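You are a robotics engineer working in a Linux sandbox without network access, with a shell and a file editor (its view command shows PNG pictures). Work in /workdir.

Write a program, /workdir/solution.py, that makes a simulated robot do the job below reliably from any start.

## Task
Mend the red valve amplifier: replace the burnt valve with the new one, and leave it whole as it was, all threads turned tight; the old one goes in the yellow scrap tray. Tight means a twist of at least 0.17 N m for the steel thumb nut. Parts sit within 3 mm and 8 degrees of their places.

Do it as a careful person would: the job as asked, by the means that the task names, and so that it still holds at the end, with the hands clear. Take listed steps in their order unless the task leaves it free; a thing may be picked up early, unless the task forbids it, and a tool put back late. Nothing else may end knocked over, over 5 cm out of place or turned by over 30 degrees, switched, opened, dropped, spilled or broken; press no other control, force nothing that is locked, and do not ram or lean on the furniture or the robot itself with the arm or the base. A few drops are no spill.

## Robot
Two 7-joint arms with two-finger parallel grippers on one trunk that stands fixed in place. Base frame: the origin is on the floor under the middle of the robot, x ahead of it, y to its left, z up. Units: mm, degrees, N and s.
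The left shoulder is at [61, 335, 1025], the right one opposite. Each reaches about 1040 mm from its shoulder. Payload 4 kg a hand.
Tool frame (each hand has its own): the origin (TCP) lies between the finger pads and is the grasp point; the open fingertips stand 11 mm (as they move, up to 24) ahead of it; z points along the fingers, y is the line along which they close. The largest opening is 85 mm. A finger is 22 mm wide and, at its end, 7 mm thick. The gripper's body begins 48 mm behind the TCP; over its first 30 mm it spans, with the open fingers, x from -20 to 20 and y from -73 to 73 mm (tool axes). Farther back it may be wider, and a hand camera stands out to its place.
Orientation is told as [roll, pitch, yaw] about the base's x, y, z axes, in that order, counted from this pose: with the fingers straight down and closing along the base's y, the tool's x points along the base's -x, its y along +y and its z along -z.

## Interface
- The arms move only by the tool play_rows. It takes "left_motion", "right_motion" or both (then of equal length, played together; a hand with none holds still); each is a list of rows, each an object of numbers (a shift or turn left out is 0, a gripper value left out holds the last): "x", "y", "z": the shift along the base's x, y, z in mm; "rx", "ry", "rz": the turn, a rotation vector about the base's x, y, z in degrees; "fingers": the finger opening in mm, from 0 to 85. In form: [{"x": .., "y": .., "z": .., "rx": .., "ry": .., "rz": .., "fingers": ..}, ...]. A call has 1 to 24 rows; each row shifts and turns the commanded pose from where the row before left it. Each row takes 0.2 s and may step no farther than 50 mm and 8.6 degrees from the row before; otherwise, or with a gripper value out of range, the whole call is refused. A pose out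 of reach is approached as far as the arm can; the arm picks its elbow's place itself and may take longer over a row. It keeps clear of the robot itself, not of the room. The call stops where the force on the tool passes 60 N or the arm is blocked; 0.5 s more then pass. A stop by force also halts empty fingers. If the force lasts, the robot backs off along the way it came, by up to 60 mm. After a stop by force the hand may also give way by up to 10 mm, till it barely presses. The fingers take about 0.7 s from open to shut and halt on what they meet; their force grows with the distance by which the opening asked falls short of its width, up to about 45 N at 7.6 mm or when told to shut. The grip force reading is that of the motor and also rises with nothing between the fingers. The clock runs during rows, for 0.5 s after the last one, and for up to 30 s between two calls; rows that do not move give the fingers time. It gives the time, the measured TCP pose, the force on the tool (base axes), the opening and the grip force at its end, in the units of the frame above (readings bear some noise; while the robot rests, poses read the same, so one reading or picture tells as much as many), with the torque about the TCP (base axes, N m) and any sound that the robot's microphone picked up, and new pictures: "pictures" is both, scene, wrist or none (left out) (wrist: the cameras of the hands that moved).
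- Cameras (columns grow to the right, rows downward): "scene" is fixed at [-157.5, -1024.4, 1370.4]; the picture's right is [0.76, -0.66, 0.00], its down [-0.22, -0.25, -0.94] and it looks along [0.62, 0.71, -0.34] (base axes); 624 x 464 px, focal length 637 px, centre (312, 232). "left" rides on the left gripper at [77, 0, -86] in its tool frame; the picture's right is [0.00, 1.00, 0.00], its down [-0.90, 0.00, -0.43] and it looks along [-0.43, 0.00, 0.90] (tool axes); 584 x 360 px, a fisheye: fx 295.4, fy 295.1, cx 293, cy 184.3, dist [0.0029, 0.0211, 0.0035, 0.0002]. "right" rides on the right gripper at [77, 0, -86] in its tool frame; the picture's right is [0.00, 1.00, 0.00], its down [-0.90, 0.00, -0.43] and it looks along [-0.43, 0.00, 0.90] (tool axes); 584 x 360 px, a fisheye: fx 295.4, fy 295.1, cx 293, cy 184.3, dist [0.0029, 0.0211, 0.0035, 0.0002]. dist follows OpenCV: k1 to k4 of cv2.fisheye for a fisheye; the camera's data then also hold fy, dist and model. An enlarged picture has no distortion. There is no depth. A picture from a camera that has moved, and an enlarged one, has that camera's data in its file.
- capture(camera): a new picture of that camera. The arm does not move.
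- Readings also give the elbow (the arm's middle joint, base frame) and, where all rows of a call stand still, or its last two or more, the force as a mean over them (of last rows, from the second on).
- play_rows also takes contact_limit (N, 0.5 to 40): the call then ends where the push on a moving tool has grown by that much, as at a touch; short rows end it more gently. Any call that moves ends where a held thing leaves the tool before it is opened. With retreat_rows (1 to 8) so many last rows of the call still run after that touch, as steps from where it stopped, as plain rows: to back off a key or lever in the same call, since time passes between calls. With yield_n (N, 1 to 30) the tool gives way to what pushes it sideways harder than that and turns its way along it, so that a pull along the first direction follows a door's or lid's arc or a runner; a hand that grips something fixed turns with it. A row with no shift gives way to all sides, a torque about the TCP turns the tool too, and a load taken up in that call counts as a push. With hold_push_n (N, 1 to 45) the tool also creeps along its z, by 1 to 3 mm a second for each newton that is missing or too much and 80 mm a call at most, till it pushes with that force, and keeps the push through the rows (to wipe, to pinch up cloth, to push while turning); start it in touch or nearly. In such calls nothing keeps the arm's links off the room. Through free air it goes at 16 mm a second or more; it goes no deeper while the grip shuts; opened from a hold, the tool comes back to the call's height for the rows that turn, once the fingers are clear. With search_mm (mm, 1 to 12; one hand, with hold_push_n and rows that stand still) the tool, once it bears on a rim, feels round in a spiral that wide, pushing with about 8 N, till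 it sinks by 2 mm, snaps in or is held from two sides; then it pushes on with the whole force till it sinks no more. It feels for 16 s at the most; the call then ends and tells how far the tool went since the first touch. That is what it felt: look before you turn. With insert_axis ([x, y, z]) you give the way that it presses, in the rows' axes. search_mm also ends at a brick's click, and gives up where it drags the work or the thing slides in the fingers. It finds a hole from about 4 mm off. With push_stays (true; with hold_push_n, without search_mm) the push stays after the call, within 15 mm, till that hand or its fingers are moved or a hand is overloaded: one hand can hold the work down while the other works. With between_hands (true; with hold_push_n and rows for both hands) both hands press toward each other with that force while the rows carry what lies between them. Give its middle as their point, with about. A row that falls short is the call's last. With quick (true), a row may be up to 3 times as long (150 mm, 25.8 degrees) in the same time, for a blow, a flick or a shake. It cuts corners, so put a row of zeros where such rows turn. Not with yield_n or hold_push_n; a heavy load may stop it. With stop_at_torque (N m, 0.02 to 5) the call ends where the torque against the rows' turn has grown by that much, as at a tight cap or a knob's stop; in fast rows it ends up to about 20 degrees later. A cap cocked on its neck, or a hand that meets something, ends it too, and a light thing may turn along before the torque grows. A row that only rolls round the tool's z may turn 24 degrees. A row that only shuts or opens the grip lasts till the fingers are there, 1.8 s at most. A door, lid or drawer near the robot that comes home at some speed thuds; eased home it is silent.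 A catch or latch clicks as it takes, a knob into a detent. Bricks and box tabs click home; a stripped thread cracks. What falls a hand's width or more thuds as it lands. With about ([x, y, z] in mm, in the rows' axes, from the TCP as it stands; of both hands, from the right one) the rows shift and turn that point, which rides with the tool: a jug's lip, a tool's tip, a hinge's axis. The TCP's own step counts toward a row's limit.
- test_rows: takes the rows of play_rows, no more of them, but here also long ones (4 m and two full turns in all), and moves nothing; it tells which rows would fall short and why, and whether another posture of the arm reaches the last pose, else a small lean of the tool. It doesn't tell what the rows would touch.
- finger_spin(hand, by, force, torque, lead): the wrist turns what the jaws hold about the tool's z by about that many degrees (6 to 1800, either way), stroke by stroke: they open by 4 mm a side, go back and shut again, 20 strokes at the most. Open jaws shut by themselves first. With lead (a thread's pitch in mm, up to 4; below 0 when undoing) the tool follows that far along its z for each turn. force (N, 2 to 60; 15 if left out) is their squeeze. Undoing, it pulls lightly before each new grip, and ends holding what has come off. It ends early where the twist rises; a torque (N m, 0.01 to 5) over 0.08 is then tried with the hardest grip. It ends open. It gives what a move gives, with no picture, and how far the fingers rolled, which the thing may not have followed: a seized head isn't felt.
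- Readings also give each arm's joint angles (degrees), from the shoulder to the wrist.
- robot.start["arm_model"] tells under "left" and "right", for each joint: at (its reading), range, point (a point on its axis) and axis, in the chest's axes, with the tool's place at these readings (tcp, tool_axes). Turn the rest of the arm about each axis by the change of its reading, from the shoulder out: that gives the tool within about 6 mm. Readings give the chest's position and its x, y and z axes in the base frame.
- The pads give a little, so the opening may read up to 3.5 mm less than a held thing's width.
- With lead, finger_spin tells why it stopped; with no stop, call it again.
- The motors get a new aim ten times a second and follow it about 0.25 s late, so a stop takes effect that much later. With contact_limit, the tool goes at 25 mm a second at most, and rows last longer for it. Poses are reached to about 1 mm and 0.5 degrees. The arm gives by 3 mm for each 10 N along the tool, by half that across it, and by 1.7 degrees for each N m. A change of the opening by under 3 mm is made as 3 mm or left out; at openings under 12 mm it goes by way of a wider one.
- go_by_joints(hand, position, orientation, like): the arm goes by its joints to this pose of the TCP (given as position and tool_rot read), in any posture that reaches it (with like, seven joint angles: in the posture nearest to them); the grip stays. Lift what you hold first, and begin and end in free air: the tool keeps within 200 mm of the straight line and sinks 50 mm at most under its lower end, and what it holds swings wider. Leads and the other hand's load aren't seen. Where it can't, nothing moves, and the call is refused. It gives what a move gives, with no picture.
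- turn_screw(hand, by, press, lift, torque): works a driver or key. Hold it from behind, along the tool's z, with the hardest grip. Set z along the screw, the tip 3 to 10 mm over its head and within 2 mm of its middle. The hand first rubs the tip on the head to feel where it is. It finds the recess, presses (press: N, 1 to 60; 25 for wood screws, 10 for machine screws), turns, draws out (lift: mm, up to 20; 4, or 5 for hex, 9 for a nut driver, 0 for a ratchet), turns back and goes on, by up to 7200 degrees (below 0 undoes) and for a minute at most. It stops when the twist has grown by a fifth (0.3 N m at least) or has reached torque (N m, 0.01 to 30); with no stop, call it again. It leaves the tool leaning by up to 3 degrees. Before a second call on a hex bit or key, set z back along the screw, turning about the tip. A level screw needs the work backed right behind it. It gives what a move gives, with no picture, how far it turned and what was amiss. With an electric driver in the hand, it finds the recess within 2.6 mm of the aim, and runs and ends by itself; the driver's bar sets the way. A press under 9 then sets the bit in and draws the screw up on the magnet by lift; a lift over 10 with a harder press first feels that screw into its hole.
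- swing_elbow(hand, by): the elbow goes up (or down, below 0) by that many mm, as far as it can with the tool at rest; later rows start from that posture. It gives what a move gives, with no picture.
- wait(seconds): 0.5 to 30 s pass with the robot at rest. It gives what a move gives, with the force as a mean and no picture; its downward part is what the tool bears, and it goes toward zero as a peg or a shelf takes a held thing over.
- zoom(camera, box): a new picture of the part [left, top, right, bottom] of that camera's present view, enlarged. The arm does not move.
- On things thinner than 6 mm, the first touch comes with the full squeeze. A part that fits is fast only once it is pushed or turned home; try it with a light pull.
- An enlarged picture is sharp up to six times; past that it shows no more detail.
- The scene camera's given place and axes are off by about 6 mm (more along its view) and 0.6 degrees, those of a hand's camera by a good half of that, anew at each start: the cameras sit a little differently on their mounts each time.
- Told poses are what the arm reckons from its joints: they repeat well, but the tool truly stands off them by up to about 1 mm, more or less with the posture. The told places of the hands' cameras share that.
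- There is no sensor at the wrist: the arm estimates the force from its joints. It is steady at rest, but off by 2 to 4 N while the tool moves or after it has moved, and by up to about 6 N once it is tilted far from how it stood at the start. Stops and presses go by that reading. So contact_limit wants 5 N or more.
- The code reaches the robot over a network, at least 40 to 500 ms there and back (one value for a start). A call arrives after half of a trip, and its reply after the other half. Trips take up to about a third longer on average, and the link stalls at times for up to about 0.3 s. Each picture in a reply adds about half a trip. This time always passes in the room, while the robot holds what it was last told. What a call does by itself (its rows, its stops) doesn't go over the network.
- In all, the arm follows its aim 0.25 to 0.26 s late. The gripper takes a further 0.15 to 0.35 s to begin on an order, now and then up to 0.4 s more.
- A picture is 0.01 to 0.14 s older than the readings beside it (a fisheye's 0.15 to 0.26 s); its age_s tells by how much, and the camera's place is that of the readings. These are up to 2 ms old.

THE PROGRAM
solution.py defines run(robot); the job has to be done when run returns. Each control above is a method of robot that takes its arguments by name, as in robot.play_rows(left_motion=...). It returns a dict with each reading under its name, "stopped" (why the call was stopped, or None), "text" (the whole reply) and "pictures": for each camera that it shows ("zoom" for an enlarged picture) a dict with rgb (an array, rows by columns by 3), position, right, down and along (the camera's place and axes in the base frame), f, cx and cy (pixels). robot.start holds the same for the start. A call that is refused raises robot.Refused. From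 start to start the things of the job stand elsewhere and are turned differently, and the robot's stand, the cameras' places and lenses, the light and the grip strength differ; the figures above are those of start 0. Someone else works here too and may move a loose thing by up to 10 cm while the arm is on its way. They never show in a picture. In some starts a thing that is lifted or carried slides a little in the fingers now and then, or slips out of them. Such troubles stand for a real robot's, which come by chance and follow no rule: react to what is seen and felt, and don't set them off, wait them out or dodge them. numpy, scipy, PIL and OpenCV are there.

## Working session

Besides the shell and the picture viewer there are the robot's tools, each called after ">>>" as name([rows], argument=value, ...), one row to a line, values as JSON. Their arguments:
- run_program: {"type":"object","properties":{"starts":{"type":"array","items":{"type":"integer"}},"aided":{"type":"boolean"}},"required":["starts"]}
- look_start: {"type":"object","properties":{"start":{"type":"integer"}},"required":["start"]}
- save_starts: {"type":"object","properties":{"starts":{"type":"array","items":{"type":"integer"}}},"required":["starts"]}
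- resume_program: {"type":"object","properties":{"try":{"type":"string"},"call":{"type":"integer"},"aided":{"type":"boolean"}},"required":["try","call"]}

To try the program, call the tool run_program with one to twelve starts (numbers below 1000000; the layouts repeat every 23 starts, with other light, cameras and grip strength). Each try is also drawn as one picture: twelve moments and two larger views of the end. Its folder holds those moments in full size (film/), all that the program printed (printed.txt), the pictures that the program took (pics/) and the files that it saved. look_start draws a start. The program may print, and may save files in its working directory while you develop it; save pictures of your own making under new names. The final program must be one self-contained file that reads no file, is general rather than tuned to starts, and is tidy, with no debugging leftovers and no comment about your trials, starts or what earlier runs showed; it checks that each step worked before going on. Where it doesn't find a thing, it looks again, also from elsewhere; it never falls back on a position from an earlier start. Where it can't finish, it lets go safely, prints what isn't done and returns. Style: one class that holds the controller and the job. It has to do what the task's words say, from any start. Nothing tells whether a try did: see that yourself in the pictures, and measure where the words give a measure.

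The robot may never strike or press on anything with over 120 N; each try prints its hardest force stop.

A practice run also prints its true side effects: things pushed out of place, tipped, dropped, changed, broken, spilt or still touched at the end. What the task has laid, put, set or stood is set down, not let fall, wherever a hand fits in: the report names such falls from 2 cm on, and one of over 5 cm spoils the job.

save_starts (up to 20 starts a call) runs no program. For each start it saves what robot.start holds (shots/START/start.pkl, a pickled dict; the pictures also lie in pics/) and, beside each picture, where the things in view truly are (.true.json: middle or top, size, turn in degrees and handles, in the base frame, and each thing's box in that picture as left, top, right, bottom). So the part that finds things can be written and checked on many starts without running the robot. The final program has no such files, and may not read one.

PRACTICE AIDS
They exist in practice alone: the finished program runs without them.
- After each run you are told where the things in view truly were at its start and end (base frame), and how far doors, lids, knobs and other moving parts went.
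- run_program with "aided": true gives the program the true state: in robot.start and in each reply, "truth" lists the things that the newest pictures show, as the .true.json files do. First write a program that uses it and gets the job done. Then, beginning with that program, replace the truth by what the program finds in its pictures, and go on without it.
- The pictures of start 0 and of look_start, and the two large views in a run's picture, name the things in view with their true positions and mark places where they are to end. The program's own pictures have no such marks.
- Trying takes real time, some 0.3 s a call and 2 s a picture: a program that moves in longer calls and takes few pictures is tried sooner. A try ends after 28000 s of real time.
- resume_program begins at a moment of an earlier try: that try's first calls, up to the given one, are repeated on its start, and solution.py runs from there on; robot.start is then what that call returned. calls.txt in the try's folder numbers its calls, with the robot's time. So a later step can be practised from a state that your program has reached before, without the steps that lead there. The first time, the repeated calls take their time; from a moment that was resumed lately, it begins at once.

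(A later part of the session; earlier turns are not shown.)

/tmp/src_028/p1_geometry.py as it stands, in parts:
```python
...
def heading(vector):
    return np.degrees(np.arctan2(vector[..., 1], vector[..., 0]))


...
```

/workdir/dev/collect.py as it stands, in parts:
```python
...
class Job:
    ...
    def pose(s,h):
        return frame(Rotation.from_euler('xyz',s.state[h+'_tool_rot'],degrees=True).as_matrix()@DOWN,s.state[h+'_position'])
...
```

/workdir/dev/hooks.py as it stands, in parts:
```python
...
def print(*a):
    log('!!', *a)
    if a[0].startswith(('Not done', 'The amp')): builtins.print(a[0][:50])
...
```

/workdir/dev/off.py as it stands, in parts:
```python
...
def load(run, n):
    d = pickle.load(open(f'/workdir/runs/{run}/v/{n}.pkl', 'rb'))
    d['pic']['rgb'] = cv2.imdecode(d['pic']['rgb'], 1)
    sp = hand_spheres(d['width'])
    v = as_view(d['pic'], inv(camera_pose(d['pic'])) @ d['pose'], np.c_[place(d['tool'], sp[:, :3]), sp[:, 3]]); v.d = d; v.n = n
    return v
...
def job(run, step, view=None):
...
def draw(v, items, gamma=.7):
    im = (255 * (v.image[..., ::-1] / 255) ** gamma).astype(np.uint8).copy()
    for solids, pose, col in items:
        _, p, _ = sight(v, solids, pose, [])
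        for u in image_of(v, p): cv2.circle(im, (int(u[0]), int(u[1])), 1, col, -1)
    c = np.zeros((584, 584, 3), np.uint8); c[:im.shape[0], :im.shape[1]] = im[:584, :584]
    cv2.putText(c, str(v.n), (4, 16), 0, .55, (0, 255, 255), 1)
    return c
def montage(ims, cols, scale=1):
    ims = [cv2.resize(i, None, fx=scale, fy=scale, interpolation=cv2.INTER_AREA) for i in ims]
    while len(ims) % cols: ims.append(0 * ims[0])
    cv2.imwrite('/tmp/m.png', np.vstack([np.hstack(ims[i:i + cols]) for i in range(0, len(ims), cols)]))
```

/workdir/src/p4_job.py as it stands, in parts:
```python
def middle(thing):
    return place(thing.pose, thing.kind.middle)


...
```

>>> run_program(starts=[115,116,117,118,119,120,122,123,125,126,128,129], aided=true)

```text
start 115: the program ran to its end; ended at 2140 s after 1071 calls; force stops 0; side effects: none; picture: runs/030_start115/film.png
truly, at the start (base frame, mm): red valve amplifier middle [650.0, -24.0, 799.0], turned -92.0 degrees; black valve guard middle [620.0, -23.0, 840.0], turned -92.0 degrees; small valve middle [622.0, 37.0, 828.0], turned -92.0 degrees; small valve middle [621.0, -3.0, 828.0], turned -92.0 degrees; new valve middle [769.0, -408.0, 766.0], turned -32.0 degrees; steel thumb nut middle [625.0, 103.0, 807.0], turned -92.0 degrees; steel thumb nut middle [616.0, -149.0, 807.0], turned -92.0 degrees; burnt valve middle [619.0, -69.0, 837.0], turned -92.0 degrees; yellow scrap tray top [930.0, 194.0, 754.0], turned -111.0 degrees
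truly, at the end (base frame, mm): red valve amplifier middle [650.0, -24.0, 799.0], turned -92.0 degrees; black valve guard middle [619.0, -142.0, 857.0], turned -98.0 degrees; small valve middle [622.0, 37.0, 828.0], turned -92.0 degrees; small valve middle [621.0, -3.0, 827.0], turned -92.0 degrees; new valve middle [769.0, -408.0, 766.0], turned -32.0 degrees; steel thumb nut middle [595.0, 196.0, 758.0], turned -97.0 degrees; steel thumb nut middle [631.0, -469.0, 758.0], turned -13.0 degrees; burnt valve middle [619.0, -69.0, 837.0], turned -92.0 degrees; yellow scrap tray top [930.0, 194.0, 754.0], turned -111.0 degrees; wooden valve holder middle [699.0, -344.0, 762.0], turned -97.0 degrees; blue cloth middle [718.0, 260.0, 771.0], its own corners [[605.0, 240.0, 751.0], [709.0, 260.0, 751.0], [843.0, 333.0, 752.0], [680.0, 218.0, 754.0]], 18% lying open
Not done: take off the guard; lay the burnt valve

start 116: the program ran to its end; ended at 2447 s after 1261 calls; force stops 0; side effects: amp valve broken; picture: runs/030_start116/film.png
truly, at the start (base frame, mm): red valve amplifier middle [690.0, 45.0, 799.0], turned -89.0 degrees; black valve guard middle [661.0, 44.0, 840.0], turned -89.0 degrees; small valve middle [660.0, 104.0, 828.0], turned -89.0 degrees; small valve middle [661.0, 64.0, 828.0], turned -89.0 degrees; new valve middle [675.0, -198.0, 766.0], turned -11.0 degrees; steel thumb nut middle [659.0, 170.0, 807.0], turned -89.0 degrees; steel thumb nut middle [663.0, -82.0, 807.0], turned -89.0 degrees; burnt valve middle [662.0, -2.0, 837.0], turned -89.0 degrees; yellow scrap tray top [940.0, 254.0, 754.0], turned -100.0 degrees; wooden valve holder middle [653.0, -244.0, 762.0], turned -109.0 degrees
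truly, at the end (base frame, mm): red valve amplifier middle [690.0, 45.0, 799.0], turned -89.0 degrees; black valve guard middle [740.0, -470.0, 794.0], turned -120.0 degrees; small valve middle [660.0, 104.0, 828.0], turned -89.0 degrees; small valve middle [661.0, 64.0, 828.0], turned -89.0 degrees; new valve middle [2876.0, 8545.0, -59990.0], turned 28.0 degrees; steel thumb nut middle [601.0, 263.0, 758.0], turned -36.0 degrees; steel thumb nut middle [636.0, -400.0, 758.0], turned -13.0 degrees; burnt valve middle [942.0, 254.0, 769.0], turned 56.0 degrees; yellow scrap tray top [940.0, 254.0, 754.0], turned -100.0 degrees; blue cloth middle [718.0, 360.0, 771.0], its own corners [[605.0, 340.0, 751.0], [709.0, 360.0, 751.0], [843.0, 433.0, 752.0], [680.0, 318.0, 754.0]], 18% lying open; wooden valve holder middle [639.0, -271.0, 762.0], turned -109.0 degrees
Not done: fit the new valve; put the guard back

start 117: the program ran to its end; ended at 994 s after 482 calls; force stops 0; side effects: none; picture: runs/030_start117/film.png
truly, at the start (base frame, mm): red valve amplifier middle [654.0, 31.0, 799.0], turned -87.0 degrees; black valve guard middle [625.0, 30.0, 840.0], turned -87.0 degrees; small valve middle [622.0, 90.0, 828.0], turned -87.0 degrees; small valve middle [624.0, 50.0, 828.0], turned -87.0 degrees; new valve middle [730.0, -263.0, 766.0], turned -10.0 degrees; steel thumb nut middle [619.0, 156.0, 807.0], turned -87.0 degrees; steel thumb nut middle [631.0, -96.0, 807.0], turned -87.0 degrees; burnt valve middle [627.0, -16.0, 837.0], turned -87.0 degrees; yellow scrap tray top [851.0, 248.0, 754.0], turned -91.0 degrees; wooden valve holder middle [646.0, -280.0, 762.0], turned -110.0 degrees
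truly, at the end (base frame, mm): red valve amplifier middle [654.0, 31.0, 799.0], turned -87.0 degrees; black valve guard middle [705.0, -519.0, 794.0], turned -120.0 degrees; small valve middle [622.0, 90.0, 828.0], turned -87.0 degrees; small valve middle [624.0, 50.0, 828.0], turned -87.0 degrees; new valve middle [691.0, -93.0, 812.0], turned 54.0 degrees; steel thumb nut middle [494.0, 251.0, 758.0], turned -37.0 degrees; steel thumb nut middle [599.0, -414.0, 758.0], turned -36.0 degrees; burnt valve middle [849.0, 247.0, 770.0], turned 36.0 degrees; yellow scrap tray top [851.0, 248.0, 754.0], turned -91.0 degrees; blue cloth middle [668.0, 360.0, 771.0], its own corners [[555.0, 340.0, 751.0], [659.0, 360.0, 751.0], [793.0, 433.0, 752.0], [630.0, 318.0, 754.0]], 18% lying open; wooden valve holder middle [646.0, -280.0, 762.0], turned -110.0 degrees
Not done: fit the new valve; put the guard back

start 118: the program ran to its end; ended at 3009 s after 1651 calls; force stops 0; side effects: amp guard on the floor; picture: runs/030_start118/film.png
truly, at the start (base frame, mm): red valve amplifier middle [627.0, 31.0, 799.0], turned -105.0 degrees; black valve guard middle [599.0, 38.0, 840.0], turned -105.0 degrees; small valve middle [614.0, 96.0, 828.0], turned -105.0 degrees; small valve middle [604.0, 58.0, 828.0], turned -105.0 degrees; new valve middle [713.0, -328.0, 766.0], turned -173.0 degrees; steel thumb nut middle [631.0, 160.0, 807.0], turned -105.0 degrees; steel thumb nut middle [566.0, -83.0, 807.0], turned -105.0 degrees; burnt valve middle [587.0, -6.0, 837.0], turned -105.0 degrees; yellow scrap tray top [871.0, 199.0, 754.0], turned -85.0 degrees; blue cloth middle [668.0, 310.0, 771.0], its own corners [[555.0, 290.0, 751.0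], [659.0, 310.0, 751.0], [793.0, 383.0, 752.0], [630.0, 268.0, 754.0]], 18% lying open; wooden valve holder middle [622.0, -283.0, 762.0], turned -85.0 degrees
truly, at the end (base frame, mm): red valve amplifier middle [627.0, 31.0, 799.0], turned -105.0 degrees; black valve guard middle [202.0, -193.0, 62.0], turned -24.0 degrees; small valve middle [614.0, 96.0, 828.0], turned -105.0 degrees; small valve middle [604.0, 58.0, 828.0], turned -105.0 degrees; new valve middle [587.0, -6.0, 837.0], turned 0.0 degrees; steel thumb nut middle [537.0, 214.0, 758.0], turned -67.0 degrees; steel thumb nut middle [572.0, -416.0, 758.0], turned -37.0 degrees; burnt valve middle [870.0, 197.0, 770.0], turned 49.0 degrees; yellow scrap tray top [871.0, 199.0, 754.0], turned -85.0 degrees; blue cloth middle [668.0, 310.0, 771.0], its own corners [[555.0, 290.0, 751.0], [659.0, 310.0, 751.0], [793.0, 383.0, 752.0], [630.0, 268.0, 754.0]], 18% lying open; wooden valve holder middle [622.0, -283.0, 762.0], turned -85.0 degrees
Not done: put the guard back

start 119: the program ran to its end; ended at 2730 s after 1373 calls; force stops 0; side effects: none; picture: runs/030_start119/film.png
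truly, at the start (base frame, mm): red valve amplifier middle [679.0, 57.0, 799.0], turned -75.0 degrees; black valve guard middle [651.0, 50.0, 840.0], turned -75.0 degrees; small valve middle [636.0, 108.0, 828.0], turned -75.0 degrees; small valve middle [646.0, 69.0, 828.0], turned -75.0 degrees; new valve middle [675.0, -319.0, 766.0], turned 62.0 degrees; steel thumb nut middle [619.0, 171.0, 807.0], turned -75.0 degrees; steel thumb nut middle [683.0, -72.0, 807.0], turned -75.0 degrees; burnt valve middle [663.0, 5.0, 837.0], turned -75.0 degrees; yellow scrap tray top [923.0, 189.0, 754.0], turned -88.0 degrees
truly, at the end (base frame, mm): red valve amplifier middle [679.0, 57.0, 799.0], turned -75.0 degrees; black valve guard middle [731.0, -491.0, 794.0], turned -165.0 degrees; small valve middle [635.0, 108.0, 828.0], turned -75.0 degrees; small valve middle [646.0, 69.0, 828.0], turned -75.0 degrees; new valve middle [1030.0, -176.0, 766.0], turned -168.0 degrees; steel thumb nut middle [590.0, 384.0, 758.0], turned -6.0 degrees; steel thumb nut middle [626.0, -211.0, 758.0], turned 17.0 degrees; burnt valve middle [924.0, 186.0, 770.0], turned 81.0 degrees; yellow scrap tray top [923.0, 189.0, 754.0], turned -88.0 degrees; blue cloth middle [718.0, 310.0, 771.0], its own corners [[605.0, 290.0, 751.0], [709.0, 310.0, 751.0], [843.0, 383.0, 752.0], [680.0, 268.0, 754.0]], 18% lying open; wooden valve holder middle [753.0, -343.0, 762.0], turned -104.0 degrees
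Not done: fit the new valve; put the guard back

start 120: the program ran to its end; ended at 915 s after 476 calls; force stops 0; side effects: none; picture: runs/030_start120/film.png
truly, at the start (base frame, mm): red valve amplifier middle [682.0, 28.0, 799.0], turned -88.0 degrees; black valve guard middle [653.0, 27.0, 840.0], turned -88.0 degrees; small valve middle [650.0, 86.0, 828.0], turned -88.0 degrees; small valve middle [652.0, 47.0, 828.0], turned -88.0 degrees; new valve middle [672.0, -320.0, 766.0], turned -154.0 degrees; steel thumb nut middle [648.0, 152.0, 807.0], turned -88.0 degrees; steel thumb nut middle [658.0, -99.0, 807.0], turned -88.0 degrees; burnt valve middle [655.0, -19.0, 837.0], turned -88.0 degrees; yellow scrap tray top [929.0, 211.0, 754.0], turned -102.0 degrees
truly, at the end (base frame, mm): red valve amplifier middle [682.0, 28.0, 799.0], turned -88.0 degrees; black valve guard middle [654.0, 27.0, 840.0], turned -88.0 degrees; small valve middle [650.0, 86.0, 828.0], turned -88.0 degrees; small valve middle [652.0, 46.0, 828.0], turned -88.0 degrees; new valve middle [655.0, -19.0, 837.0], turned -140.0 degrees; steel thumb nut middle [592.0, 387.0, 758.0], turned -37.0 degrees; steel thumb nut middle [627.0, -453.0, 758.0], turned -38.0 degrees; burnt valve middle [931.0, 208.0, 770.0], turned 85.0 degrees; yellow scrap tray top [929.0, 211.0, 754.0], turned -102.0 degrees; blue cloth middle [718.0, 310.0, 771.0], its own corners [[605.0, 290.0, 751.0], [709.0, 310.0, 751.0], [843.0, 383.0, 752.0], [680.0, 268.0, 754.0]], 18% lying open; wooden valve holder middle [745.0, -295.0, 762.0], turned -62.0 degrees
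The amplifier is mended.

start 122: the program ran to its end; ended at 1934 s after 1119 calls; force stops 0; side effects: none; picture: runs/030_start122/film.png
truly, at the start (base frame, mm): red valve amplifier middle [627.0, 45.0, 799.0], turned -75.0 degrees; black valve guard middle [599.0, 37.0, 840.0], turned -75.0 degrees; small valve middle [583.0, 95.0, 828.0], turned -75.0 degrees; small valve middle [593.0, 57.0, 828.0], turned -75.0 degrees; new valve middle [549.0, -308.0, 766.0], turned 8.0 degrees; steel thumb nut middle [566.0, 159.0, 807.0], turned -75.0 degrees; steel thumb nut middle [632.0, -84.0, 807.0], turned -75.0 degrees; burnt valve middle [611.0, -7.0, 837.0], turned -75.0 degrees; yellow scrap tray top [871.0, 203.0, 754.0], turned -72.0 degrees; wooden valve holder middle [662.0, -257.0, 762.0], turned -101.0 degrees
truly, at the end (base frame, mm): red valve amplifier middle [627.0, 45.0, 799.0], turned -75.0 degrees; black valve guard middle [594.0, 34.0, 854.0], turned -79.0 degrees; small valve middle [583.0, 95.0, 828.0], turned -75.0 degrees; small valve middle [593.0, 57.0, 828.0], turned -75.0 degrees; new valve middle [549.0, -308.0, 766.0], turned 8.0 degrees; steel thumb nut middle [539.0, 406.0, 758.0], turned -7.0 degrees; steel thumb nut middle [644.0, -434.0, 758.0], turned -36.0 degrees; burnt valve middle [611.0, -7.0, 837.0], turned -75.0 degrees; yellow scrap tray top [871.0, 203.0, 754.0], turned -72.0 degrees; blue cloth middle [668.0, 310.0, 771.0], its own corners [[555.0, 290.0, 751.0], [659.0, 310.0, 751.0], [793.0, 383.0, 752.0], [630.0, 268.0, 754.0]], 18% lying open; wooden valve holder middle [662.0, -257.0, 762.0], turned -101.0 degrees
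Not done: take off the guard; lay the burnt valve

start 123: the program ran to its end; ended at 4130 s after 2006 calls; force stops 0; side effects: none; picture: runs/030_start123/film.png
truly, at the start (base frame, mm): red valve amplifier middle [671.0, -60.0, 799.0], turned -96.0 degrees; black valve guard middle [642.0, -57.0, 840.0], turned -96.0 degrees; small valve middle [647.0, 3.0, 828.0], turned -96.0 degrees; small valve middle [644.0, -37.0, 828.0], turned -96.0 degrees; new valve middle [753.0, -305.0, 765.0], turned 87.0 degrees; steel thumb nut middle [654.0, 68.0, 807.0], turned -96.0 degrees; steel thumb nut middle [629.0, -182.0, 807.0], turned -96.0 degrees; burnt valve middle [637.0, -103.0, 837.0], turned -96.0 degrees; yellow scrap tray top [883.0, 174.0, 754.0], turned -106.0 degrees; blue cloth middle [668.0, 310.0, 771.0], its own corners [[555.0, 290.0, 751.0], [659.0, 310.0, 751.0], [793.0, 383.0, 752.0], [630.0, 268.0, 754.0]], 18% lying open
truly, at the end (base frame, mm): red valve amplifier middle [671.0, -60.0, 799.0], turned -96.0 degrees; black valve guard middle [514.0, -178.0, 794.0], turned -121.0 degrees; small valve middle [648.0, 3.0, 828.0], turned -96.0 degrees; small valve middle [644.0, -37.0, 828.0], turned -96.0 degrees; new valve middle [637.0, -102.0, 837.0], turned -171.0 degrees; steel thumb nut middle [561.0, 186.0, 762.0], turned -131.0 degrees; steel thumb nut middle [616.0, -437.0, 758.0], turned -37.0 degrees; burnt valve middle [885.0, 174.0, 769.0], turned 124.0 degrees; yellow scrap tray top [883.0, 174.0, 754.0], turned -106.0 degrees; blue cloth middle [668.0, 310.0, 771.0], its own corners [[555.0, 290.0, 751.0], [659.0, 310.0, 751.0], [793.0, 383.0, 752.0], [630.0, 268.0, 754.0]], 18% lying open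; wooden valve holder middle [660.0, -303.0, 762.0], turned -89.0 degrees
Not done: put the guard back

start 125: the program ran to its end; ended at 1776 s after 1022 calls; force stops 0; side effects: none; picture: runs/030_start125/film.png
truly, at the start (base frame, mm): red valve amplifier middle [551.0, -392.0, 799.0], turned -143.0 degrees; black valve guard middle [533.0, -369.0, 840.0], turned -143.0 degrees; small valve middle [580.0, -332.0, 828.0], turned -143.0 degrees; small valve middle [548.0, -357.0, 828.0], turned -143.0 degrees; new valve middle [374.0, -622.0, 765.0], turned -25.0 degrees; steel thumb nut middle [633.0, -292.0, 807.0], turned -143.0 degrees; steel thumb nut middle [433.0, -445.0, 807.0], turned -143.0 degrees; burnt valve middle [496.0, -397.0, 837.0], turned -143.0 degrees; yellow scrap tray top [900.0, -427.0, 754.0], turned -146.0 degrees; wooden valve holder middle [324.0, -609.0, 762.0], turned -117.0 degrees
truly, at the end (base frame, mm): red valve amplifier middle [550.0, -392.0, 799.0], turned -143.0 degrees; black valve guard middle [530.0, -358.0, 853.0], turned -142.0 degrees; small valve middle [580.0, -332.0, 828.0], turned -143.0 degrees; small valve middle [548.0, -357.0, 828.0], turned -143.0 degrees; new valve middle [496.0, -396.0, 837.0], turned 4.0 degrees; steel thumb nut middle [634.0, -597.0, 758.0], turned -96.0 degrees; steel thumb nut middle [494.0, -666.0, 758.0], turned -97.0 degrees; burnt valve middle [898.0, -429.0, 770.0], turned -124.0 degrees; yellow scrap tray top [900.0, -427.0, 754.0], turned -146.0 degrees; wooden valve holder middle [298.0, -595.0, 762.0], turned -117.0 degrees; blue cloth middle [798.0, -217.0, 771.0], its own corners [[704.0, -151.0, 751.0], [791.0, -211.0, 751.0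], [938.0, -255.0, 752.0], [741.0, -220.0, 754.0]], 18% lying open; yellow scrap tray middle [900.0, -427.0, 765.0], turned -146.0 degrees
Not done: put the guard back

start 126: the program ran to its end; ended at 1113 s after 509 calls; force stops 0; side effects: none; picture: runs/030_start126/film.png
truly, at the start (base frame, mm): red valve amplifier middle [613.0, 23.0, 799.0], turned -106.0 degrees; black valve guard middle [585.0, 31.0, 840.0], turned -106.0 degrees; small valve middle [601.0, 89.0, 828.0], turned -106.0 degrees; small valve middle [590.0, 50.0, 828.0], turned -106.0 degrees; new valve middle [645.0, -327.0, 765.0], turned -96.0 degrees; steel thumb nut middle [619.0, 152.0, 807.0], turned -106.0 degrees; steel thumb nut middle [551.0, -90.0, 807.0], turned -106.0 degrees; burnt valve middle [573.0, -13.0, 837.0], turned -106.0 degrees; yellow scrap tray top [873.0, 196.0, 754.0], turned -81.0 degrees; wooden valve holder middle [650.0, -273.0, 762.0], turned -74.0 degrees
truly, at the end (base frame, mm): red valve amplifier middle [613.0, 23.0, 799.0], turned -106.0 degrees; black valve guard middle [629.0, -565.0, 794.0], turned -120.0 degrees; small valve middle [601.0, 89.0, 828.0], turned -106.0 degrees; small valve middle [590.0, 50.0, 828.0], turned -106.0 degrees; new valve middle [661.0, -297.0, 766.0], turned -80.0 degrees; steel thumb nut middle [524.0, 241.0, 758.0], turned -66.0 degrees; steel thumb nut middle [594.0, -459.0, 758.0], turned -36.0 degrees; burnt valve middle [872.0, 195.0, 770.0], turned 46.0 degrees; yellow scrap tray top [873.0, 196.0, 754.0], turned -81.0 degrees; blue cloth middle [668.0, 310.0, 771.0], its own corners [[555.0, 290.0, 751.0], [659.0, 310.0, 751.0], [793.0, 383.0, 752.0], [630.0, 268.0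, 754.0]], 18% lying open; wooden valve holder middle [651.0, -243.0, 762.0], turned -74.0 degrees
Not done: fit the new valve; put the guard back

start 128: the program ran to its end; ended at 1061 s after 577 calls; force stops 0; side effects: none; picture: runs/030_start128/film.png
truly, at the start (base frame, mm): red valve amplifier middle [608.0, 22.0, 799.0], turned -87.0 degrees; black valve guard middle [579.0, 20.0, 840.0], turned -87.0 degrees; small valve middle [576.0, 80.0, 828.0], turned -87.0 degrees; small valve middle [578.0, 40.0, 828.0], turned -87.0 degrees; new valve middle [671.0, -401.0, 766.0], turned -123.0 degrees; steel thumb nut middle [573.0, 146.0, 807.0], turned -87.0 degrees; steel thumb nut middle [585.0, -105.0, 807.0], turned -87.0 degrees; burnt valve middle [581.0, -25.0, 837.0], turned -87.0 degrees; yellow scrap tray top [879.0, 157.0, 754.0], turned -114.0 degrees
truly, at the end (base frame, mm): red valve amplifier middle [608.0, 22.0, 799.0], turned -87.0 degrees; black valve guard middle [579.0, 21.0, 840.0], turned -87.0 degrees; steel thumb nut middle [520.0, 347.0, 758.0], turned -37.0 degrees; steel thumb nut middle [590.0, -249.0, 758.0], turned -37.0 degrees; burnt valve middle [878.0, 153.0, 770.0], turned 49.0 degrees; yellow scrap tray top [879.0, 157.0, 754.0], turned -114.0 degrees; wooden valve holder middle [595.0, -358.0, 762.0], turned -84.0 degrees; blue cloth middle [668.0, 260.0, 771.0], its own corners [[555.0, 240.0, 751.0], [659.0, 260.0, 751.0], [793.0, 333.0, 752.0], [630.0, 218.0, 754.0]], 18% lying open
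The amplifier is mended.

start 129: the program ran to its end; ended at 2429 s after 1420 calls; force stops 0; side effects: amp guard on the floor; picture: runs/030_start129/film.png
truly, at the start (base frame, mm): red valve amplifier middle [638.0, -21.0, 799.0], turned -82.0 degrees; black valve guard middle [609.0, -25.0, 840.0], turned -82.0 degrees; small valve middle [600.0, 34.0, 828.0], turned -82.0 degrees; small valve middle [606.0, -6.0, 828.0], turned -82.0 degrees; new valve middle [682.0, -286.0, 803.0], turned -122.0 degrees; steel thumb nut middle [590.0, 99.0, 807.0], turned -82.0 degrees; steel thumb nut middle [627.0, -150.0, 807.0], turned -82.0 degrees; burnt valve middle [615.0, -71.0, 837.0], turned -82.0 degrees; yellow scrap tray top [883.0, 192.0, 754.0], turned -83.0 degrees; blue cloth middle [668.0, 310.0, 771.0], its own corners [[555.0, 290.0, 751.0], [659.0, 310.0, 751.0], [793.0, 383.0, 752.0], [630.0, 268.0, 754.0]], 18% lying open
truly, at the end (base frame, mm): red valve amplifier middle [638.0, -21.0, 799.0], turned -82.0 degrees; black valve guard middle [294.0, -135.0, 44.0], turned -92.0 degrees; small valve middle [600.0, 34.0, 828.0], turned -82.0 degrees; small valve middle [606.0, -6.0, 828.0], turned -82.0 degrees; new valve middle [682.0, -286.0, 803.0], turned -122.0 degrees; steel thumb nut middle [548.0, 201.0, 758.0], turned -36.0 degrees; steel thumb nut middle [584.0, -396.0, 758.0], turned -36.0 degrees; burnt valve middle [615.0, -71.0, 837.0], turned -82.0 degrees; yellow scrap tray top [883.0, 192.0, 754.0], turned -83.0 degrees; blue cloth middle [668.0, 310.0, 771.0], its own corners [[555.0, 290.0, 751.0], [659.0, 310.0, 751.0], [793.0, 383.0, 752.0], [630.0, 268.0, 754.0]], 18% lying open; wooden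 valve holder middle [682.0, -286.0, 762.0], turned -122.0 degrees
Not done: take off the guard; lay the burnt valve
```

```bash
cd /workdir/runs; for s in 115 116 117 118 119 120 122 123 125 126 128 129; do echo "--- $s"; grep -E '^!!|DROP|dropped about' 030_start$s/log.txt | cut -c1-110 | uniq -c | head -12; done
```

```text
--- 115
      1   DROP guard 2 of 28
      1   dropped about [ 628.5 -126.7  979.7]
      1 !! the guard slipped out of the fingers
      8 !! the guard is nowhere to be seen
      1 !! Not done: take off the guard; lay the burnt valve in the tray; fit the new valve; put the guard back
--- 116
      1   DROP new valve 16 of 28
      1   dropped about [661.6 -23.2 886.4]
      1 !! the new valve slipped out of the fingers
      8 !! the new valve is nowhere to be seen
      1 !! Not done: fit the new valve; put the guard back
--- 117
      1   DROP new valve 13 of 26
      1   dropped about [645.3 -59.5 883.2]
      1 !! the new valve slipped out of the fingers
      8 !! there is no way to take the new valve
      1 !! Not done: fit the new valve; put the guard back
--- 118
      1   DROP new valve 12 of 46
      1   dropped about [ 677.3 -212.6  863.5]
      1 !! the new valve slipped out of the fingers
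      1   DROP guard 14 of 29
      1   dropped about [ 602.3 -136.8  979.8]
      1 !! the guard slipped out of the fingers
      8 !! the guard is nowhere to be seen
      1 !! Not done: put the guard back
--- 119
      1   DROP new valve 9 of 22
      1   dropped about [664.4 -66.9 877.7]
      1 !! the new valve slipped out of the fingers
      8 !! the new valve is nowhere to be seen
      1 !! Not done: fit the new valve; put the guard back
--- 120
      1   DROP new valve 23 of 32
      1   dropped about [654.6 -21.2 898.5]
      2 !! the new valve slipped out of the fingers
      1 !! The amplifier is mended.
--- 122
      1   DROP guard 3 of 27
      1   dropped about [621.4 -63.2 980.5]
      1 !! the guard slipped out of the fingers
      5 !! the guard is nowhere to be seen
      3 !! the right hand did not get there: None
      1 !! Not done: take off the guard; lay the burnt valve in the tray; fit the new valve; put the guard back
--- 123
      1 !! the left thumb nut slipped out of the fingers
      1   DROP burnt valve 4 of 30
      1   dropped about [702.6 -33.2 908.8]
      1 !! the burnt valve slipped out of the fingers
      1   DROP guard 13 of 26
      1   dropped about [ 650.8 -160.3  980.2]
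      1 !! the guard slipped out of the fingers
      8 !! the guard is nowhere to be seen
      1 !! Not done: put the guard back
--- 125
      1 !! the fingers met something on their way down to the new valve
      1   DROP new valve 11 of 35
      1   dropped about [ 424.9 -516.9  858.3]
      1 !! the new valve slipped out of the fingers
      1   DROP guard 19 of 28
      1   dropped about [ 532.2 -368.2  978.4]
      1 !! the guard slipped out of the fingers
      8 !! the right hand did not get there: None
      1 !! Not done: put the guard back
--- 126
      1   DROP new valve 4 of 34
      1   dropped about [ 633.8 -272.4  871.2]
      1 !! the new valve slipped out of the fingers
      8 !! there is no way to take the new valve
      1 !! Not done: fit the new valve; put the guard back
--- 128
      3 !! the fingers met something on their way down to the new valve
      1   DROP new valve 18 of 28
      1   dropped about [581.6 -25.1 896.4]
      1 !! the new valve slipped out of the fingers
      1 !! The amplifier is mended.
--- 129
      1   DROP guard 6 of 25
      1   dropped about [ 648.6 -260.6  979.9]
      1 !! the guard slipped out of the fingers
      8 !! the guard is nowhere to be seen
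      1 !! Not done: take off the guard; lay the burnt valve in the tray; fit the new valve; put the guard back
```

```bash
cd /workdir/runs && for s in 125 128; do echo "--- $s"; sed -n '/== fit_valve/,/DROP/p' 030_start$s/log.txt | cut -c1-210; done
```

```text
--- 125
== fit_valve [] t 668.6 cpu 20 wall 649
  spot amplifier r25 right views [46, 47] True [0.99] at [ 550.3 -391.5  798.2] err [ 0.3  0.5 -0.8] yaw -142.5/-143.0 tilt 0.0/0 cpu 0.1
  spot valve holder r90 right views [48, 49] True [0.98] at [ 324.7 -609.5  762. ] err [ 0.7 -0.5 -0. ] yaw 63.3/-117.0 tilt 0.0/0 cpu 0.1
  spot new valve r25 right views [48, 49] True [0.09, 0.86] at [ 374.5 -622.   765.1] err [ 0.5 -0.   0.1] yaw -109.3/-25.0 tilt 90.0/91 cpu 0.1
  make way for new valve 24
  grasp valve holder right lean 0 camera below h 14 tool lean 0 cpu 0.0
  check valve holder view 50 [0.93] at [ 324.7 -609.5  762. ] err [ 0.7 -0.5 -0. ] yaw 63.3/-117.0 tilt 0.0/0
  lift valve holder right strokes 0 width 56.2 force 36.2 joints [-22.  39.  35. 119. -39.  34.  58.] t 700.7
  inspect valve holder view 51 [0.82, 0.82, 0.84, 0.84] change [0. 0. 0. 0. 0. 0.] 
     was at [ 299.1 -594.7  801.8] err [ 1.1 -0.7 -0.2] yaw 63.3/-117.0 tilt 0.0/0 
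     now at [ 299.1 -594.7  801.8] err [ 1.1 -0.7 -0.2] yaw 63.3/-117.0 tilt 0.0/0
    stop in row 7 (right hand): touch [ 297.8 -594.5  779.3] [-1.3, 0.1, 0.6] 710.8
    stop in row 3 (right hand): touch [ 298.1 -594.3  779.3] [-0.6, 0.0, 0.8] 712.1
  lowered valve holder 0.1 [ 298.7 -594.5  749.5] joints [-24.  36.  34. 124. -40.  31.  62.] t 712.1
  release valve holder [ 298.8 -594.7  769.6] F [-0.6, 0.0, 0.8]
  made way True cpu 0.8
  spot valve holder r90 right views [52, 53] True [0.98] at [ 299.3 -595.   762. ] err [ 1.3 -0.   0. ] yaw 63.3/-117.0 tilt 0.0/0 cpu 0.1
  spot new valve r25 right views [52, 53] True [0.16, 0.87] at [ 374.5 -622.   765.1] err [0.5 0.  0.1] yaw -109.3/-25.0 tilt 90.0/91 cpu 0.1
  grasp new valve right lean 45 camera top h 52 tool lean 45 cpu 0.0
  check new valve view 54 [0.88] at [ 374.5 -622.   765.1] err [0.5 0.  0.1] yaw -109.3/-25.0 tilt 90.0/91
    stop in row 9 (right hand): touch [ 367.3 -644.4  784.3] [-1.9, -0.9, 0.3] 735.2
    stop in row 3 (right hand): touch [ 367.  -644.8  779.4] [-0.5, 0.5, -1.3] 736.6
    stop in row 2 (right hand): touch [ 368.1 -644.3  779.5] [-2.3, 0.8, 0.6] 737.8
!! the fingers met something on their way down to the new valve
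  spot amplifier r25 right views [55, 56] True [0.98] at [ 550.2 -391.5  798.2] err [ 0.2  0.5 -0.8] yaw -142.5/-143.0 tilt 0.0/0 cpu 0.1
  spot valve holder r90 right views [57, 58] True [0.98] at [ 299.1 -595.2  762.1] err [ 1.1 -0.2  0.1] yaw 63.3/-117.0 tilt 0.0/0 cpu 0.1
  spot new valve r25 right views [57, 58] True [0.14, 0.87] at [ 374.4 -622.2  765.2] err [ 0.4 -0.2  0.2] yaw -109.3/-25.0 tilt 90.0/91 cpu 0.1
  grasp new valve right lean 45 camera top h 52 tool lean 45 cpu 0.0
  check new valve view 59 [0.88] at [ 374.4 -622.2  765.2] err [ 0.4 -0.2  0.2] yaw -109.3/-25.0 tilt 90.0/91
    stop in row 9 (right hand): touch [ 366.  -644.1  783.6] [-2.7, 0.5, -1.6] 775.9
    stop in row 3 (right hand): touch [ 367.4 -645.1  780.3] [-1.4, 0.6, 0.3] 777.2
    stop in row 2 (right hand): touch [ 367.8 -645.1  779.2] [-2.1, 2.4, -0.3] 778.3
  lift new valve right strokes 0 width 28.8 force 37.3 joints [-52.  62.  27.  80. -47.  89. -14.] t 780.0
  DROP new valve 11 of 35
--- 128
== fit_valve [] t 705.8 cpu 25 wall 675
  spot amplifier r25 right views [51, 52] True [0.98] at [608.   22.3 798.8] err [ 0.   0.3 -0.2] yaw -87.3/-87.0 tilt 0.0/0 cpu 0.1
  spot valve holder r90 right views [53, 54] True [0.96] at [ 622.1 -372.6  762.7] err [1.1 0.4 0.7] yaw 5.5/-84.0 tilt 0.0/0 cpu 0.1
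  spot new valve r25 right views [53, 54] True [0.12, 0.79] at [ 671.  -400.6  765.5] err [ 0.   0.4 -0.5] yaw -123.2/-123.0 tilt 90.0/91 cpu 0.1
  make way for new valve 24
  grasp valve holder right lean 0 camera below h 14 tool lean 0 cpu 0.0
  check valve holder view 55 [0.83] at [ 622.1 -372.6  762.7] err [1.1 0.4 0.7] yaw 5.5/-84.0 tilt 0.0/0
  lift valve holder right strokes 0 width 56.0 force 41.0 joints [-31.  64. -57.  79.  55.  66. -27.] t 740.9
  inspect valve holder view 56 [0.95, 0.97, 0.94, 0.97] change [0. 0. 0. 0. 0. 0.] 
     was at [ 595.9 -357.2  801.8] err [ 0.9 -0.2 -0.2] yaw 5.5/-84.0 tilt 0.0/0 
     now at [ 595.9 -357.2  801.8] err [ 0.9 -0.2 -0.2] yaw 5.5/-84.0 tilt 0.0/0
    stop in row 9 (right hand): touch [ 596.  -358.2  780. ] [0.7, 1.1, 0.4] 755.9
    stop in row 4 (right hand): touch [ 596.  -358.2  780. ] [0.7, 1.0, 0.2] 757.3
  lowered valve holder 0.2 [ 596.1 -357.6  750.2] joints [-32.  62. -56.  85.  56.  63. -31.] t 757.3
  release valve holder [ 595.9 -358.2  770.4] F [0.7, 1.0, 0.2]
  made way True cpu 0.9
  spot valve holder r90 right views [57, 58] True [0.91] at [ 596.3 -358.7  762.9] err [ 1.3 -0.7  0.9] yaw 5.5/-84.0 tilt 0.0/0 cpu 0.1
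  spot new valve r25 right views [57, 58] False [0.29, 0.29, 0.27, 0.27] at [ 671.  -400.6  765.5] err [30.  52.4 -0.5] yaw -123.2/155.0 tilt 90.0/91 cpu 1.1
  spot valve holder r130 right views [59, 60] True [0.96] at [ 595.6 -358.6  763.2] err [ 0.6 -0.6  1.2] yaw 5.5/-84.0 tilt 0.0/0 cpu 0.1
  spot new valve r130 right views [59, 60] True [0.7, 0.7, 0.4, 0.37] at [ 640.8 -452.9  765.3] err [-0.2  0.1 -0.7] yaw -118.1/155.0 tilt 90.0/91 cpu 1.5
  spot new valve r25 right views [61, 62] True [0.25, 0.8] at [ 640.9 -453.3  765.5] err [-0.1 -0.3 -0.5] yaw -118.3/155.0 tilt 90.0/91 cpu 0.1
  grasp new valve right lean 60 camera below h 45 tool lean 30 cpu 0.0
  check new valve view 63 [0.84] at [ 640.9 -453.3  765.5] err [-0.1 -0.3 -0.5] yaw -118.3/155.0 tilt 90.0/91
    stop in row 9 (right hand): touch [ 634.8 -465.3  792. ] [-2.5, 1.7, 1.2] 794.0
    stop in row 3 (right hand): touch [ 634.9 -465.2  791.7] [-2.1, -0.4, 1.0] 795.3
!! the fingers met something on their way down to the new valve
  spot amplifier r25 right views [64, 65] True [0.98] at [607.9  22.3 798.8] err [-0.1  0.3 -0.2] yaw -87.4/-87.0 tilt 0.0/0 cpu 0.2
  spot new valve r25 right views [66, 67] True [0.24, 0.8] at [ 641.1 -453.4  765.4] err [ 0.1 -0.4 -0.6] yaw -118.3/155.0 tilt 90.0/91 cpu 0.1
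  grasp new valve right lean 60 camera below h 45 tool lean 30 cpu 0.0
  check new valve view 68 [0.85] at [ 641.1 -453.4  765.4] err [ 0.1 -0.4 -0.6] yaw -118.3/155.0 tilt 90.0/91
    stop in row 9 (right hand): touch [ 634.8 -465.3  792. ] [0.6, 0.5, 1.5] 825.9
    stop in row 3 (right hand): touch [ 634.5 -465.   791.6] [-0.4, 0.3, 1.9] 827.2
!! the fingers met something on their way down to the new valve
  spot amplifier r25 right views [69, 70] True [0.96] at [608.2  22.2 798.9] err [ 0.2  0.2 -0.1] yaw -87.4/-87.0 tilt 0.0/0 cpu 0.1
  spot new valve r25 right views [71, 72] True [0.18, 0.78] at [ 641.  -453.4  765.5] err [ 0.  -0.4 -0.5] yaw -118.2/155.0 tilt 90.0/91 cpu 0.1
  grasp new valve right lean 60 camera below h 45 tool lean 30 cpu 0.0
  check new valve view 73 [0.87] at [ 641.  -453.4  765.5] err [ 0.  -0.4 -0.5] yaw -118.2/155.0 tilt 90.0/91
    stop in row 8 (right hand): touch [ 635.2 -466.   792.2] [-0.2, 0.8, 2.0] 859.6
    stop in row 4 (right hand): touch [ 634.7 -465.6  791.8] [-1.7, 0.7, 2.5] 861.0
!! the fingers met something on their way down to the new valve
  spot amplifier r25 right views [74, 75] True [0.97] at [608.   22.4 799. ] err [-0.   0.4 -0. ] yaw -87.3/-87.0 tilt 0.0/0 cpu 0.2
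  spot new valve r25 right views [76, 77] True [0.17, 0.8] at [ 641.1 -453.1  765.4] err [ 0.1 -0.1 -0.6] yaw -118.0/155.0 tilt 90.0/91 cpu 0.1
  grasp new valve right lean 60 camera below h 45 tool lean 30 cpu 0.0
  check new valve view 78 [0.84] at [ 641.1 -453.1  765.4] err [ 0.1 -0.1 -0.6] yaw -118.0/155.0 tilt 90.0/91
  lift new valve right strokes 0 width 30.0 force 42.3 joints [-52.  76. -75.  76.  62.  68.  44.] t 895.4
  DROP new valve 18 of 28
```

```bash
cd /workdir/runs && for s in 122 123 125; do echo "--- $s"; grep -A12 'dropped about' 030_start$s/log.txt | tail -13 | cut -c1-210; done; echo; grep -B3 -A8 -m1 "nut slipped" 030_start123/log.txt | cut -c1-200
```

```text
--- 122
  dropped about [621.4 -63.2 980.5]
!! the guard slipped out of the fingers
  spot guard r25 right views [37, 38] False [0.13, 0.11, 0.1, 0.1] at [621.6 -63.6 804.5] err [ 27.6 -97.6 -49.5] yaw -78.1/-79.0 tilt 0.2/8 cpu 0.4
  spot guard r130 right views [39, 40] False [0.22, 0.22, 0.19, 0.19] at [621.6 -63.6 804.5] err [ 27.6 -97.6 -49.5] yaw -78.1/-79.0 tilt 0.2/8 cpu 1.0
  spot guard r130 right views [41, 42] False [0.18, 0.17, 0.16, 0.16] at [621.6 -63.6 804.5] err [ 27.6 -97.6 -49.5] yaw -78.1/-79.0 tilt 0.2/8 cpu 1.0
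  spot guard r130 right views [43, 44] False [0.12, 0.12, 0.12, 0.11] at [621.6 -63.6 804.5] err [ 27.6 -97.6 -49.5] yaw -78.1/-79.0 tilt 0.2/8 cpu 0.7
  spot guard r130 right views [45, 46] False [0.18, 0.17, 0.16, 0.16] at [621.6 -63.6 804.5] err [ 27.6 -97.6 -49.5] yaw -78.1/-79.0 tilt 0.2/8 cpu 0.7
  spot guard r130 right views [47, 48] False [0.28, 0.22, 0.21, 0.17] at [621.6 -63.6 804.5] err [ 27.6 -97.6 -49.5] yaw -78.1/-79.0 tilt 0.2/8 cpu 0.8
  spot guard r130 left views [49, 50] False [0.28, 0.27, 0.24, 0.23] at [621.6 -63.6 804.5] err [ 27.6 -97.6 -49.5] yaw -78.1/-79.0 tilt 0.2/8 cpu 1.0
  spot guard r130 right views [51, 52] False [0.15, 0.12, 0.12, 0.11] at [621.6 -63.6 804.5] err [ 27.6 -97.6 -49.5] yaw -78.1/-79.0 tilt 0.2/8 cpu 0.5
    jump [172. -36. 126.  83.  65.  69. -54.] [  5.  32. -34.  80.  54.  63. -49.]
  spot guard r130 right views [53, 54] False [0.22, 0.21, 0.19, 0.18] at [621.6 -63.6 804.5] err [ 27.6 -97.6 -49.5] yaw -78.1/-79.0 tilt 0.2/8 cpu 0.7
  spot guard r130 left views [55, 56] False [0.21, 0.2, 0.19, 0.17] at [621.6 -63.6 804.5] err [ 27.6 -97.6 -49.5] yaw -78.1/-79.0 tilt 0.2/8 cpu 0.6
--- 123
  dropped about [ 650.8 -160.3  980.2]
!! the guard slipped out of the fingers
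  spot amplifier r25 right views [107, 108] True [0.72] at [671.  -59.8 798.7] err [ 0.   0.2 -0.3] yaw -95.6/-96.0 tilt 0.0/0 cpu 0.2
  spot guard r25 right views [109, 110] False [0.14, 0.14, 0.13, 0.13] at [ 650.7 -160.7  804.8] err [136.7  17.3  10.8] yaw -103.7/-121.0 tilt 0.1/180 cpu 0.5
  spot guard r130 right views [111, 112] False [0.25, 0.25, 0.25, 0.24] at [ 650.7 -160.7  804.8] err [136.7  17.3  10.8] yaw -103.7/-121.0 tilt 0.1/180 cpu 0.8
  spot guard r130 right views [113, 114] False [0.2, 0.18, 0.17, 0.17] at [ 650.7 -160.7  804.8] err [136.7  17.3  10.8] yaw -103.7/-121.0 tilt 0.1/180 cpu 0.7
  spot guard r130 right views [115, 116] False [0.22, 0.2, 0.19, 0.18] at [ 650.7 -160.7  804.8] err [136.7  17.3  10.8] yaw -103.7/-121.0 tilt 0.1/180 cpu 0.9
  spot guard r130 right views [117, 118] False [0.61, 0.6, 0.44, 0.38] at [ 650.7 -160.7  804.8] err [136.7  17.3  10.8] yaw -103.7/-121.0 tilt 0.1/180 cpu 1.0
  spot guard r130 right views [119, 120] False [0.15, 0.15, 0.14, 0.13] at [ 650.7 -160.7  804.8] err [136.7  17.3  10.8] yaw -103.7/-121.0 tilt 0.1/180 cpu 0.9
  spot guard r130 left views [121, 122] False [0.2, 0.19, 0.17, 0.15] at [ 650.7 -160.7  804.8] err [136.7  17.3  10.8] yaw -103.7/-121.0 tilt 0.1/180 cpu 1.0
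  spot guard r130 right views [123, 124] False [0.45, 0.44, 0.2, 0.19] at [ 650.7 -160.7  804.8] err [136.7  17.3  10.8] yaw -103.7/-121.0 tilt 0.1/180 cpu 0.7
    jump [164. -42. 121.  77.  70.  73. -52.] [ -1.  35. -33.  75.  54.  63. -47.]
  spot guard r130 right views [125, 126] False [0.23, 0.23, 0.23, 0.23] at [ 650.7 -160.7  804.8] err [136.7  17.3  10.8] yaw -103.7/-121.0 tilt 0.1/180 cpu 1.0
--- 125
  dropped about [ 532.2 -368.2  978.4]
!! the guard slipped out of the fingers
  spot amplifier r25 right views [76, 77] True [0.66] at [ 550.  -392.   798.3] err [-0.   0.  -0.7] yaw -142.5/-143.0 tilt 0.0/0 cpu 0.2
  spot guard r25 right views [78, 79] False [0.38, 0.34, 0.35, 0.42] at [ 532.1 -368.4  804.2] err [  2.1 -10.4 -48.8] yaw -142.8/-142.0 tilt 0.1/12 cpu 0.4
  spot guard r130 right views [80, 81] False [0.34, 0.33, 0.33, 0.32] at [ 532.1 -368.4  804.2] err [  2.1 -10.4 -48.8] yaw -142.8/-142.0 tilt 0.1/12 cpu 0.9
  spot guard r130 right views [82, 83] False [0.34, 0.21, 0.2, 0.16] at [ 532.1 -368.4  804.2] err [  2.1 -10.4 -48.8] yaw -142.8/-142.0 tilt 0.1/12 cpu 0.9
  spot guard r130 right views [84, 85] False [0.38, 0.27, 0.22, 0.2] at [ 532.1 -368.4  804.2] err [  2.1 -10.4 -48.8] yaw -142.8/-142.0 tilt 0.1/12 cpu 0.5
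    jump [-113.  -35. -102.   97.  -22.   44.    7.] [-10.  23. -45.  97.  56.  61. -59.]
  spot guard r130 right views [86, 87] False [0.26, 0.21, 0.2, 0.18] at [ 532.1 -368.4  804.2] err [  2.1 -10.4 -48.8] yaw -142.8/-142.0 tilt 0.1/12 cpu 1.1
    jump [ -89.    2. -145.  120.   42.   54.  -60.] [-26.  12. -97. 120.  53.  66. -75.]
  spot guard r130 right views [88, 89] False [0.29, 0.28, 0.26, 0.24] at [ 532.1 -368.4  804.2] err [  2.1 -10.4 -48.8] yaw -142.8/-142.0 tilt 0.1/12 cpu 0.9
    jump [-107.   72. -130.  116.   65.   82.  -48.] [-135.   16.  -83.  116.  -20.   45.   40.]
  spot guard r130 right views [90, 91] False [0.38, 0.38, 0.35, 0.14] at [ 532.1 -368.4  804.2] err [  2.1 -10.4 -48.8] yaw -142.8/-142.0 tilt 0.1/12 cpu 1.1

     was at [545.7 194.3 808. ] err [-0.3 -0.7  0. ] yaw 120.0/-37.0 tilt 0.1/0 
     now at [545.7 194.3 808. ] err [-0.3 -0.7  0. ] yaw 120.0/-37.0 tilt 0.1/0
    stop in row 5 (left hand): the held thing left the tool [545.6 194.  792.8] [1.3, -0.3, 0.4] 617.6
!! the left thumb nut slipped out of the fingers
  spot left thumb nut r25 left views [34, 35] False [0.47, 0.43, 0.42, 0.42] at [545.7 194.3 758.2] err [-15.3   8.3  -3.8] yaw 120.0/-131.0 tilt 0.0/90 cpu 2.8
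  spot left thumb nut r130 left views [36, 37] False [0.37, 0.36, 0.35, 0.31] at [545.7 194.3 758.2] err [-15.3   8.3  -3.8] yaw 120.0/-131.0 tilt 0.0/90 cpu 5.7
  spot left thumb nut r130 left views [38, 39] False [0.38, 0.37, 0.34, 0.32] at [545.7 194.3 758.2] err [-15.3   8.3  -3.8] yaw 120.0/-131.0 tilt 0.0/90 cpu 6.3
  spot left thumb nut r130 right views [40, 41] False [0.38, 0.33, 0.32, 0.31] at [545.7 194.3 758.2] err [-15.3   8.3  -3.8] yaw 120.0/-131.0 tilt 0.0/90 cpu 5.2
  spot left thumb nut r130 left views [42, 43] False [0.42, 0.42, 0.38, 0.38] at [545.7 194.3 758.2] err [-15.3   8.3  -3.8] yaw 120.0/-131.0 tilt 0.0/90 cpu 8.4
  spot left thumb nut r130 left views [44, 45] False [0.35, 0.35, 0.32, 0.31] at [545.7 194.3 758.2] err [-15.3   8.3  -3.8] yaw 120.0/-131.0 tilt 0.0/90 cpu 3.5
    jump [ -61.   -5. -148.  114.   37.   63.  -72.] [ 31.  15. -74. 113.  50.  78. -90.]
  spot left thumb nut r130 right views [46, 47] False [0.36, 0.35, 0.35, 0.35] at [545.7 194.3 758.2] err [-15.3   8.3  -3.8] yaw 120.0/-131.0 tilt 0.0/90 cpu 3.1
```

```bash
cd /workdir && cat > /tmp/a.py <<'E'
exec(open('/workdir/dev/off.py').read())
ims=[]
for R,ids,st in (('030_start128',(62,63),5),('030_start125',(53,54),5),('030_start123',(34,35),2)):
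    for n in ids:
        v=load(R,n); j=job(R,st,v)
        ims.append(draw(v,[(t.kind.solids,t.pose,(0,255,0)) for t in j.things if t.pose is not None and t.name in ('guard','valve holder')]))
    print(R,[(t.name,middle(t).round()) for t in j.things if t.pose is not None and not t.seated], heading(j.guard.pose[:3,0]))
    print([(t['name'],t.get('centre')) for t in v.d['truth']])
montage(ims,3,.8)
E
python /tmp/a.py
```

```text
030_start128 [('guard', array([ 590., -634.,  799.])), ('right thumb nut', array([ 590., -249.,  758.])), ('left thumb nut', array([520., 347., 757.])), ('burnt valve', array([878., 153., 770.])), ('new valve', array([ 641., -453.,  765.])), ('valve holder', array([ 596., -359.,  771.])), ('scrap tray', array([880., 156., 770.]))] -74.85636290363561
[('red valve amplifier', [608.0, 22.0, 799.0]), ('black valve guard', [590.0, -634.0, 794.0]), ('new valve', [641.0, -453.0, 766.0]), ('steel thumb nut', [520.0, 347.0, 758.0]), ('steel thumb nut', [590.0, -249.0, 758.0]), ('yellow scrap tray', None), ('wooden valve holder', [595.0, -358.0, 762.0]), ('blue cloth', [668.0, 260.0, 771.0])]
030_start125 [('guard', array([ 214., -841.,  799.])), ('right thumb nut', array([ 495., -665.,  757.])), ('left thumb nut', array([ 634., -596.,  756.])), ('burnt valve', array([ 898., -429.,  769.])), ('new valve', array([ 375., -622.,  765.])), ('valve holder', array([ 299., -595.,  770.])), ('scrap tray', array([ 901., -426.,  770.]))] -149.69265900972093
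[('red valve amplifier', [550.0, -392.0, 799.0]), ('black valve guard', [214.0, -842.0, 794.0]), ('small valve', [580.0, -332.0, 828.0]), ('small valve', [548.0, -357.0, 828.0]), ('new valve', [374.0, -622.0, 765.0]), ('steel thumb nut', [634.0, -597.0, 758.0]), ('steel thumb nut', [494.0, -666.0, 758.0]), ('burnt valve', [898.0, -429.0, 770.0]), ('yellow scrap tray', None), ('wooden valve holder', [298.0, -595.0, 762.0])]
030_start123 [('right thumb nut', array([ 616., -436.,  758.])), ('left thumb nut', array([546., 194., 758.])), ('new valve', array([ 753., -305.,  765.])), ('valve holder', array([ 660., -302.,  770.])), ('scrap tray', array([882., 174., 771.]))] -95.44204560167692
[('red valve amplifier', [671.0, -60.0, 799.0]), ('black valve guard', [642.0, -57.0, 840.0]), ('small valve', [648.0, 3.0, 828.0]), ('small valve', [644.0, -37.0, 828.0]), ('new valve', [753.0, -305.0, 765.0]), ('steel thumb nut', [561.0, 186.0, 762.0]), ('steel thumb nut', [616.0, -437.0, 758.0]), ('burnt valve', [637.0, -103.0, 837.0]), ('yellow scrap tray', None), ('blue cloth', [668.0, 310.0, 771.0]), ('wooden valve holder', [661.0, -302.0, 762.0]), ('yellow scrap tray', [883.0, 174.0, 765.0])]
```

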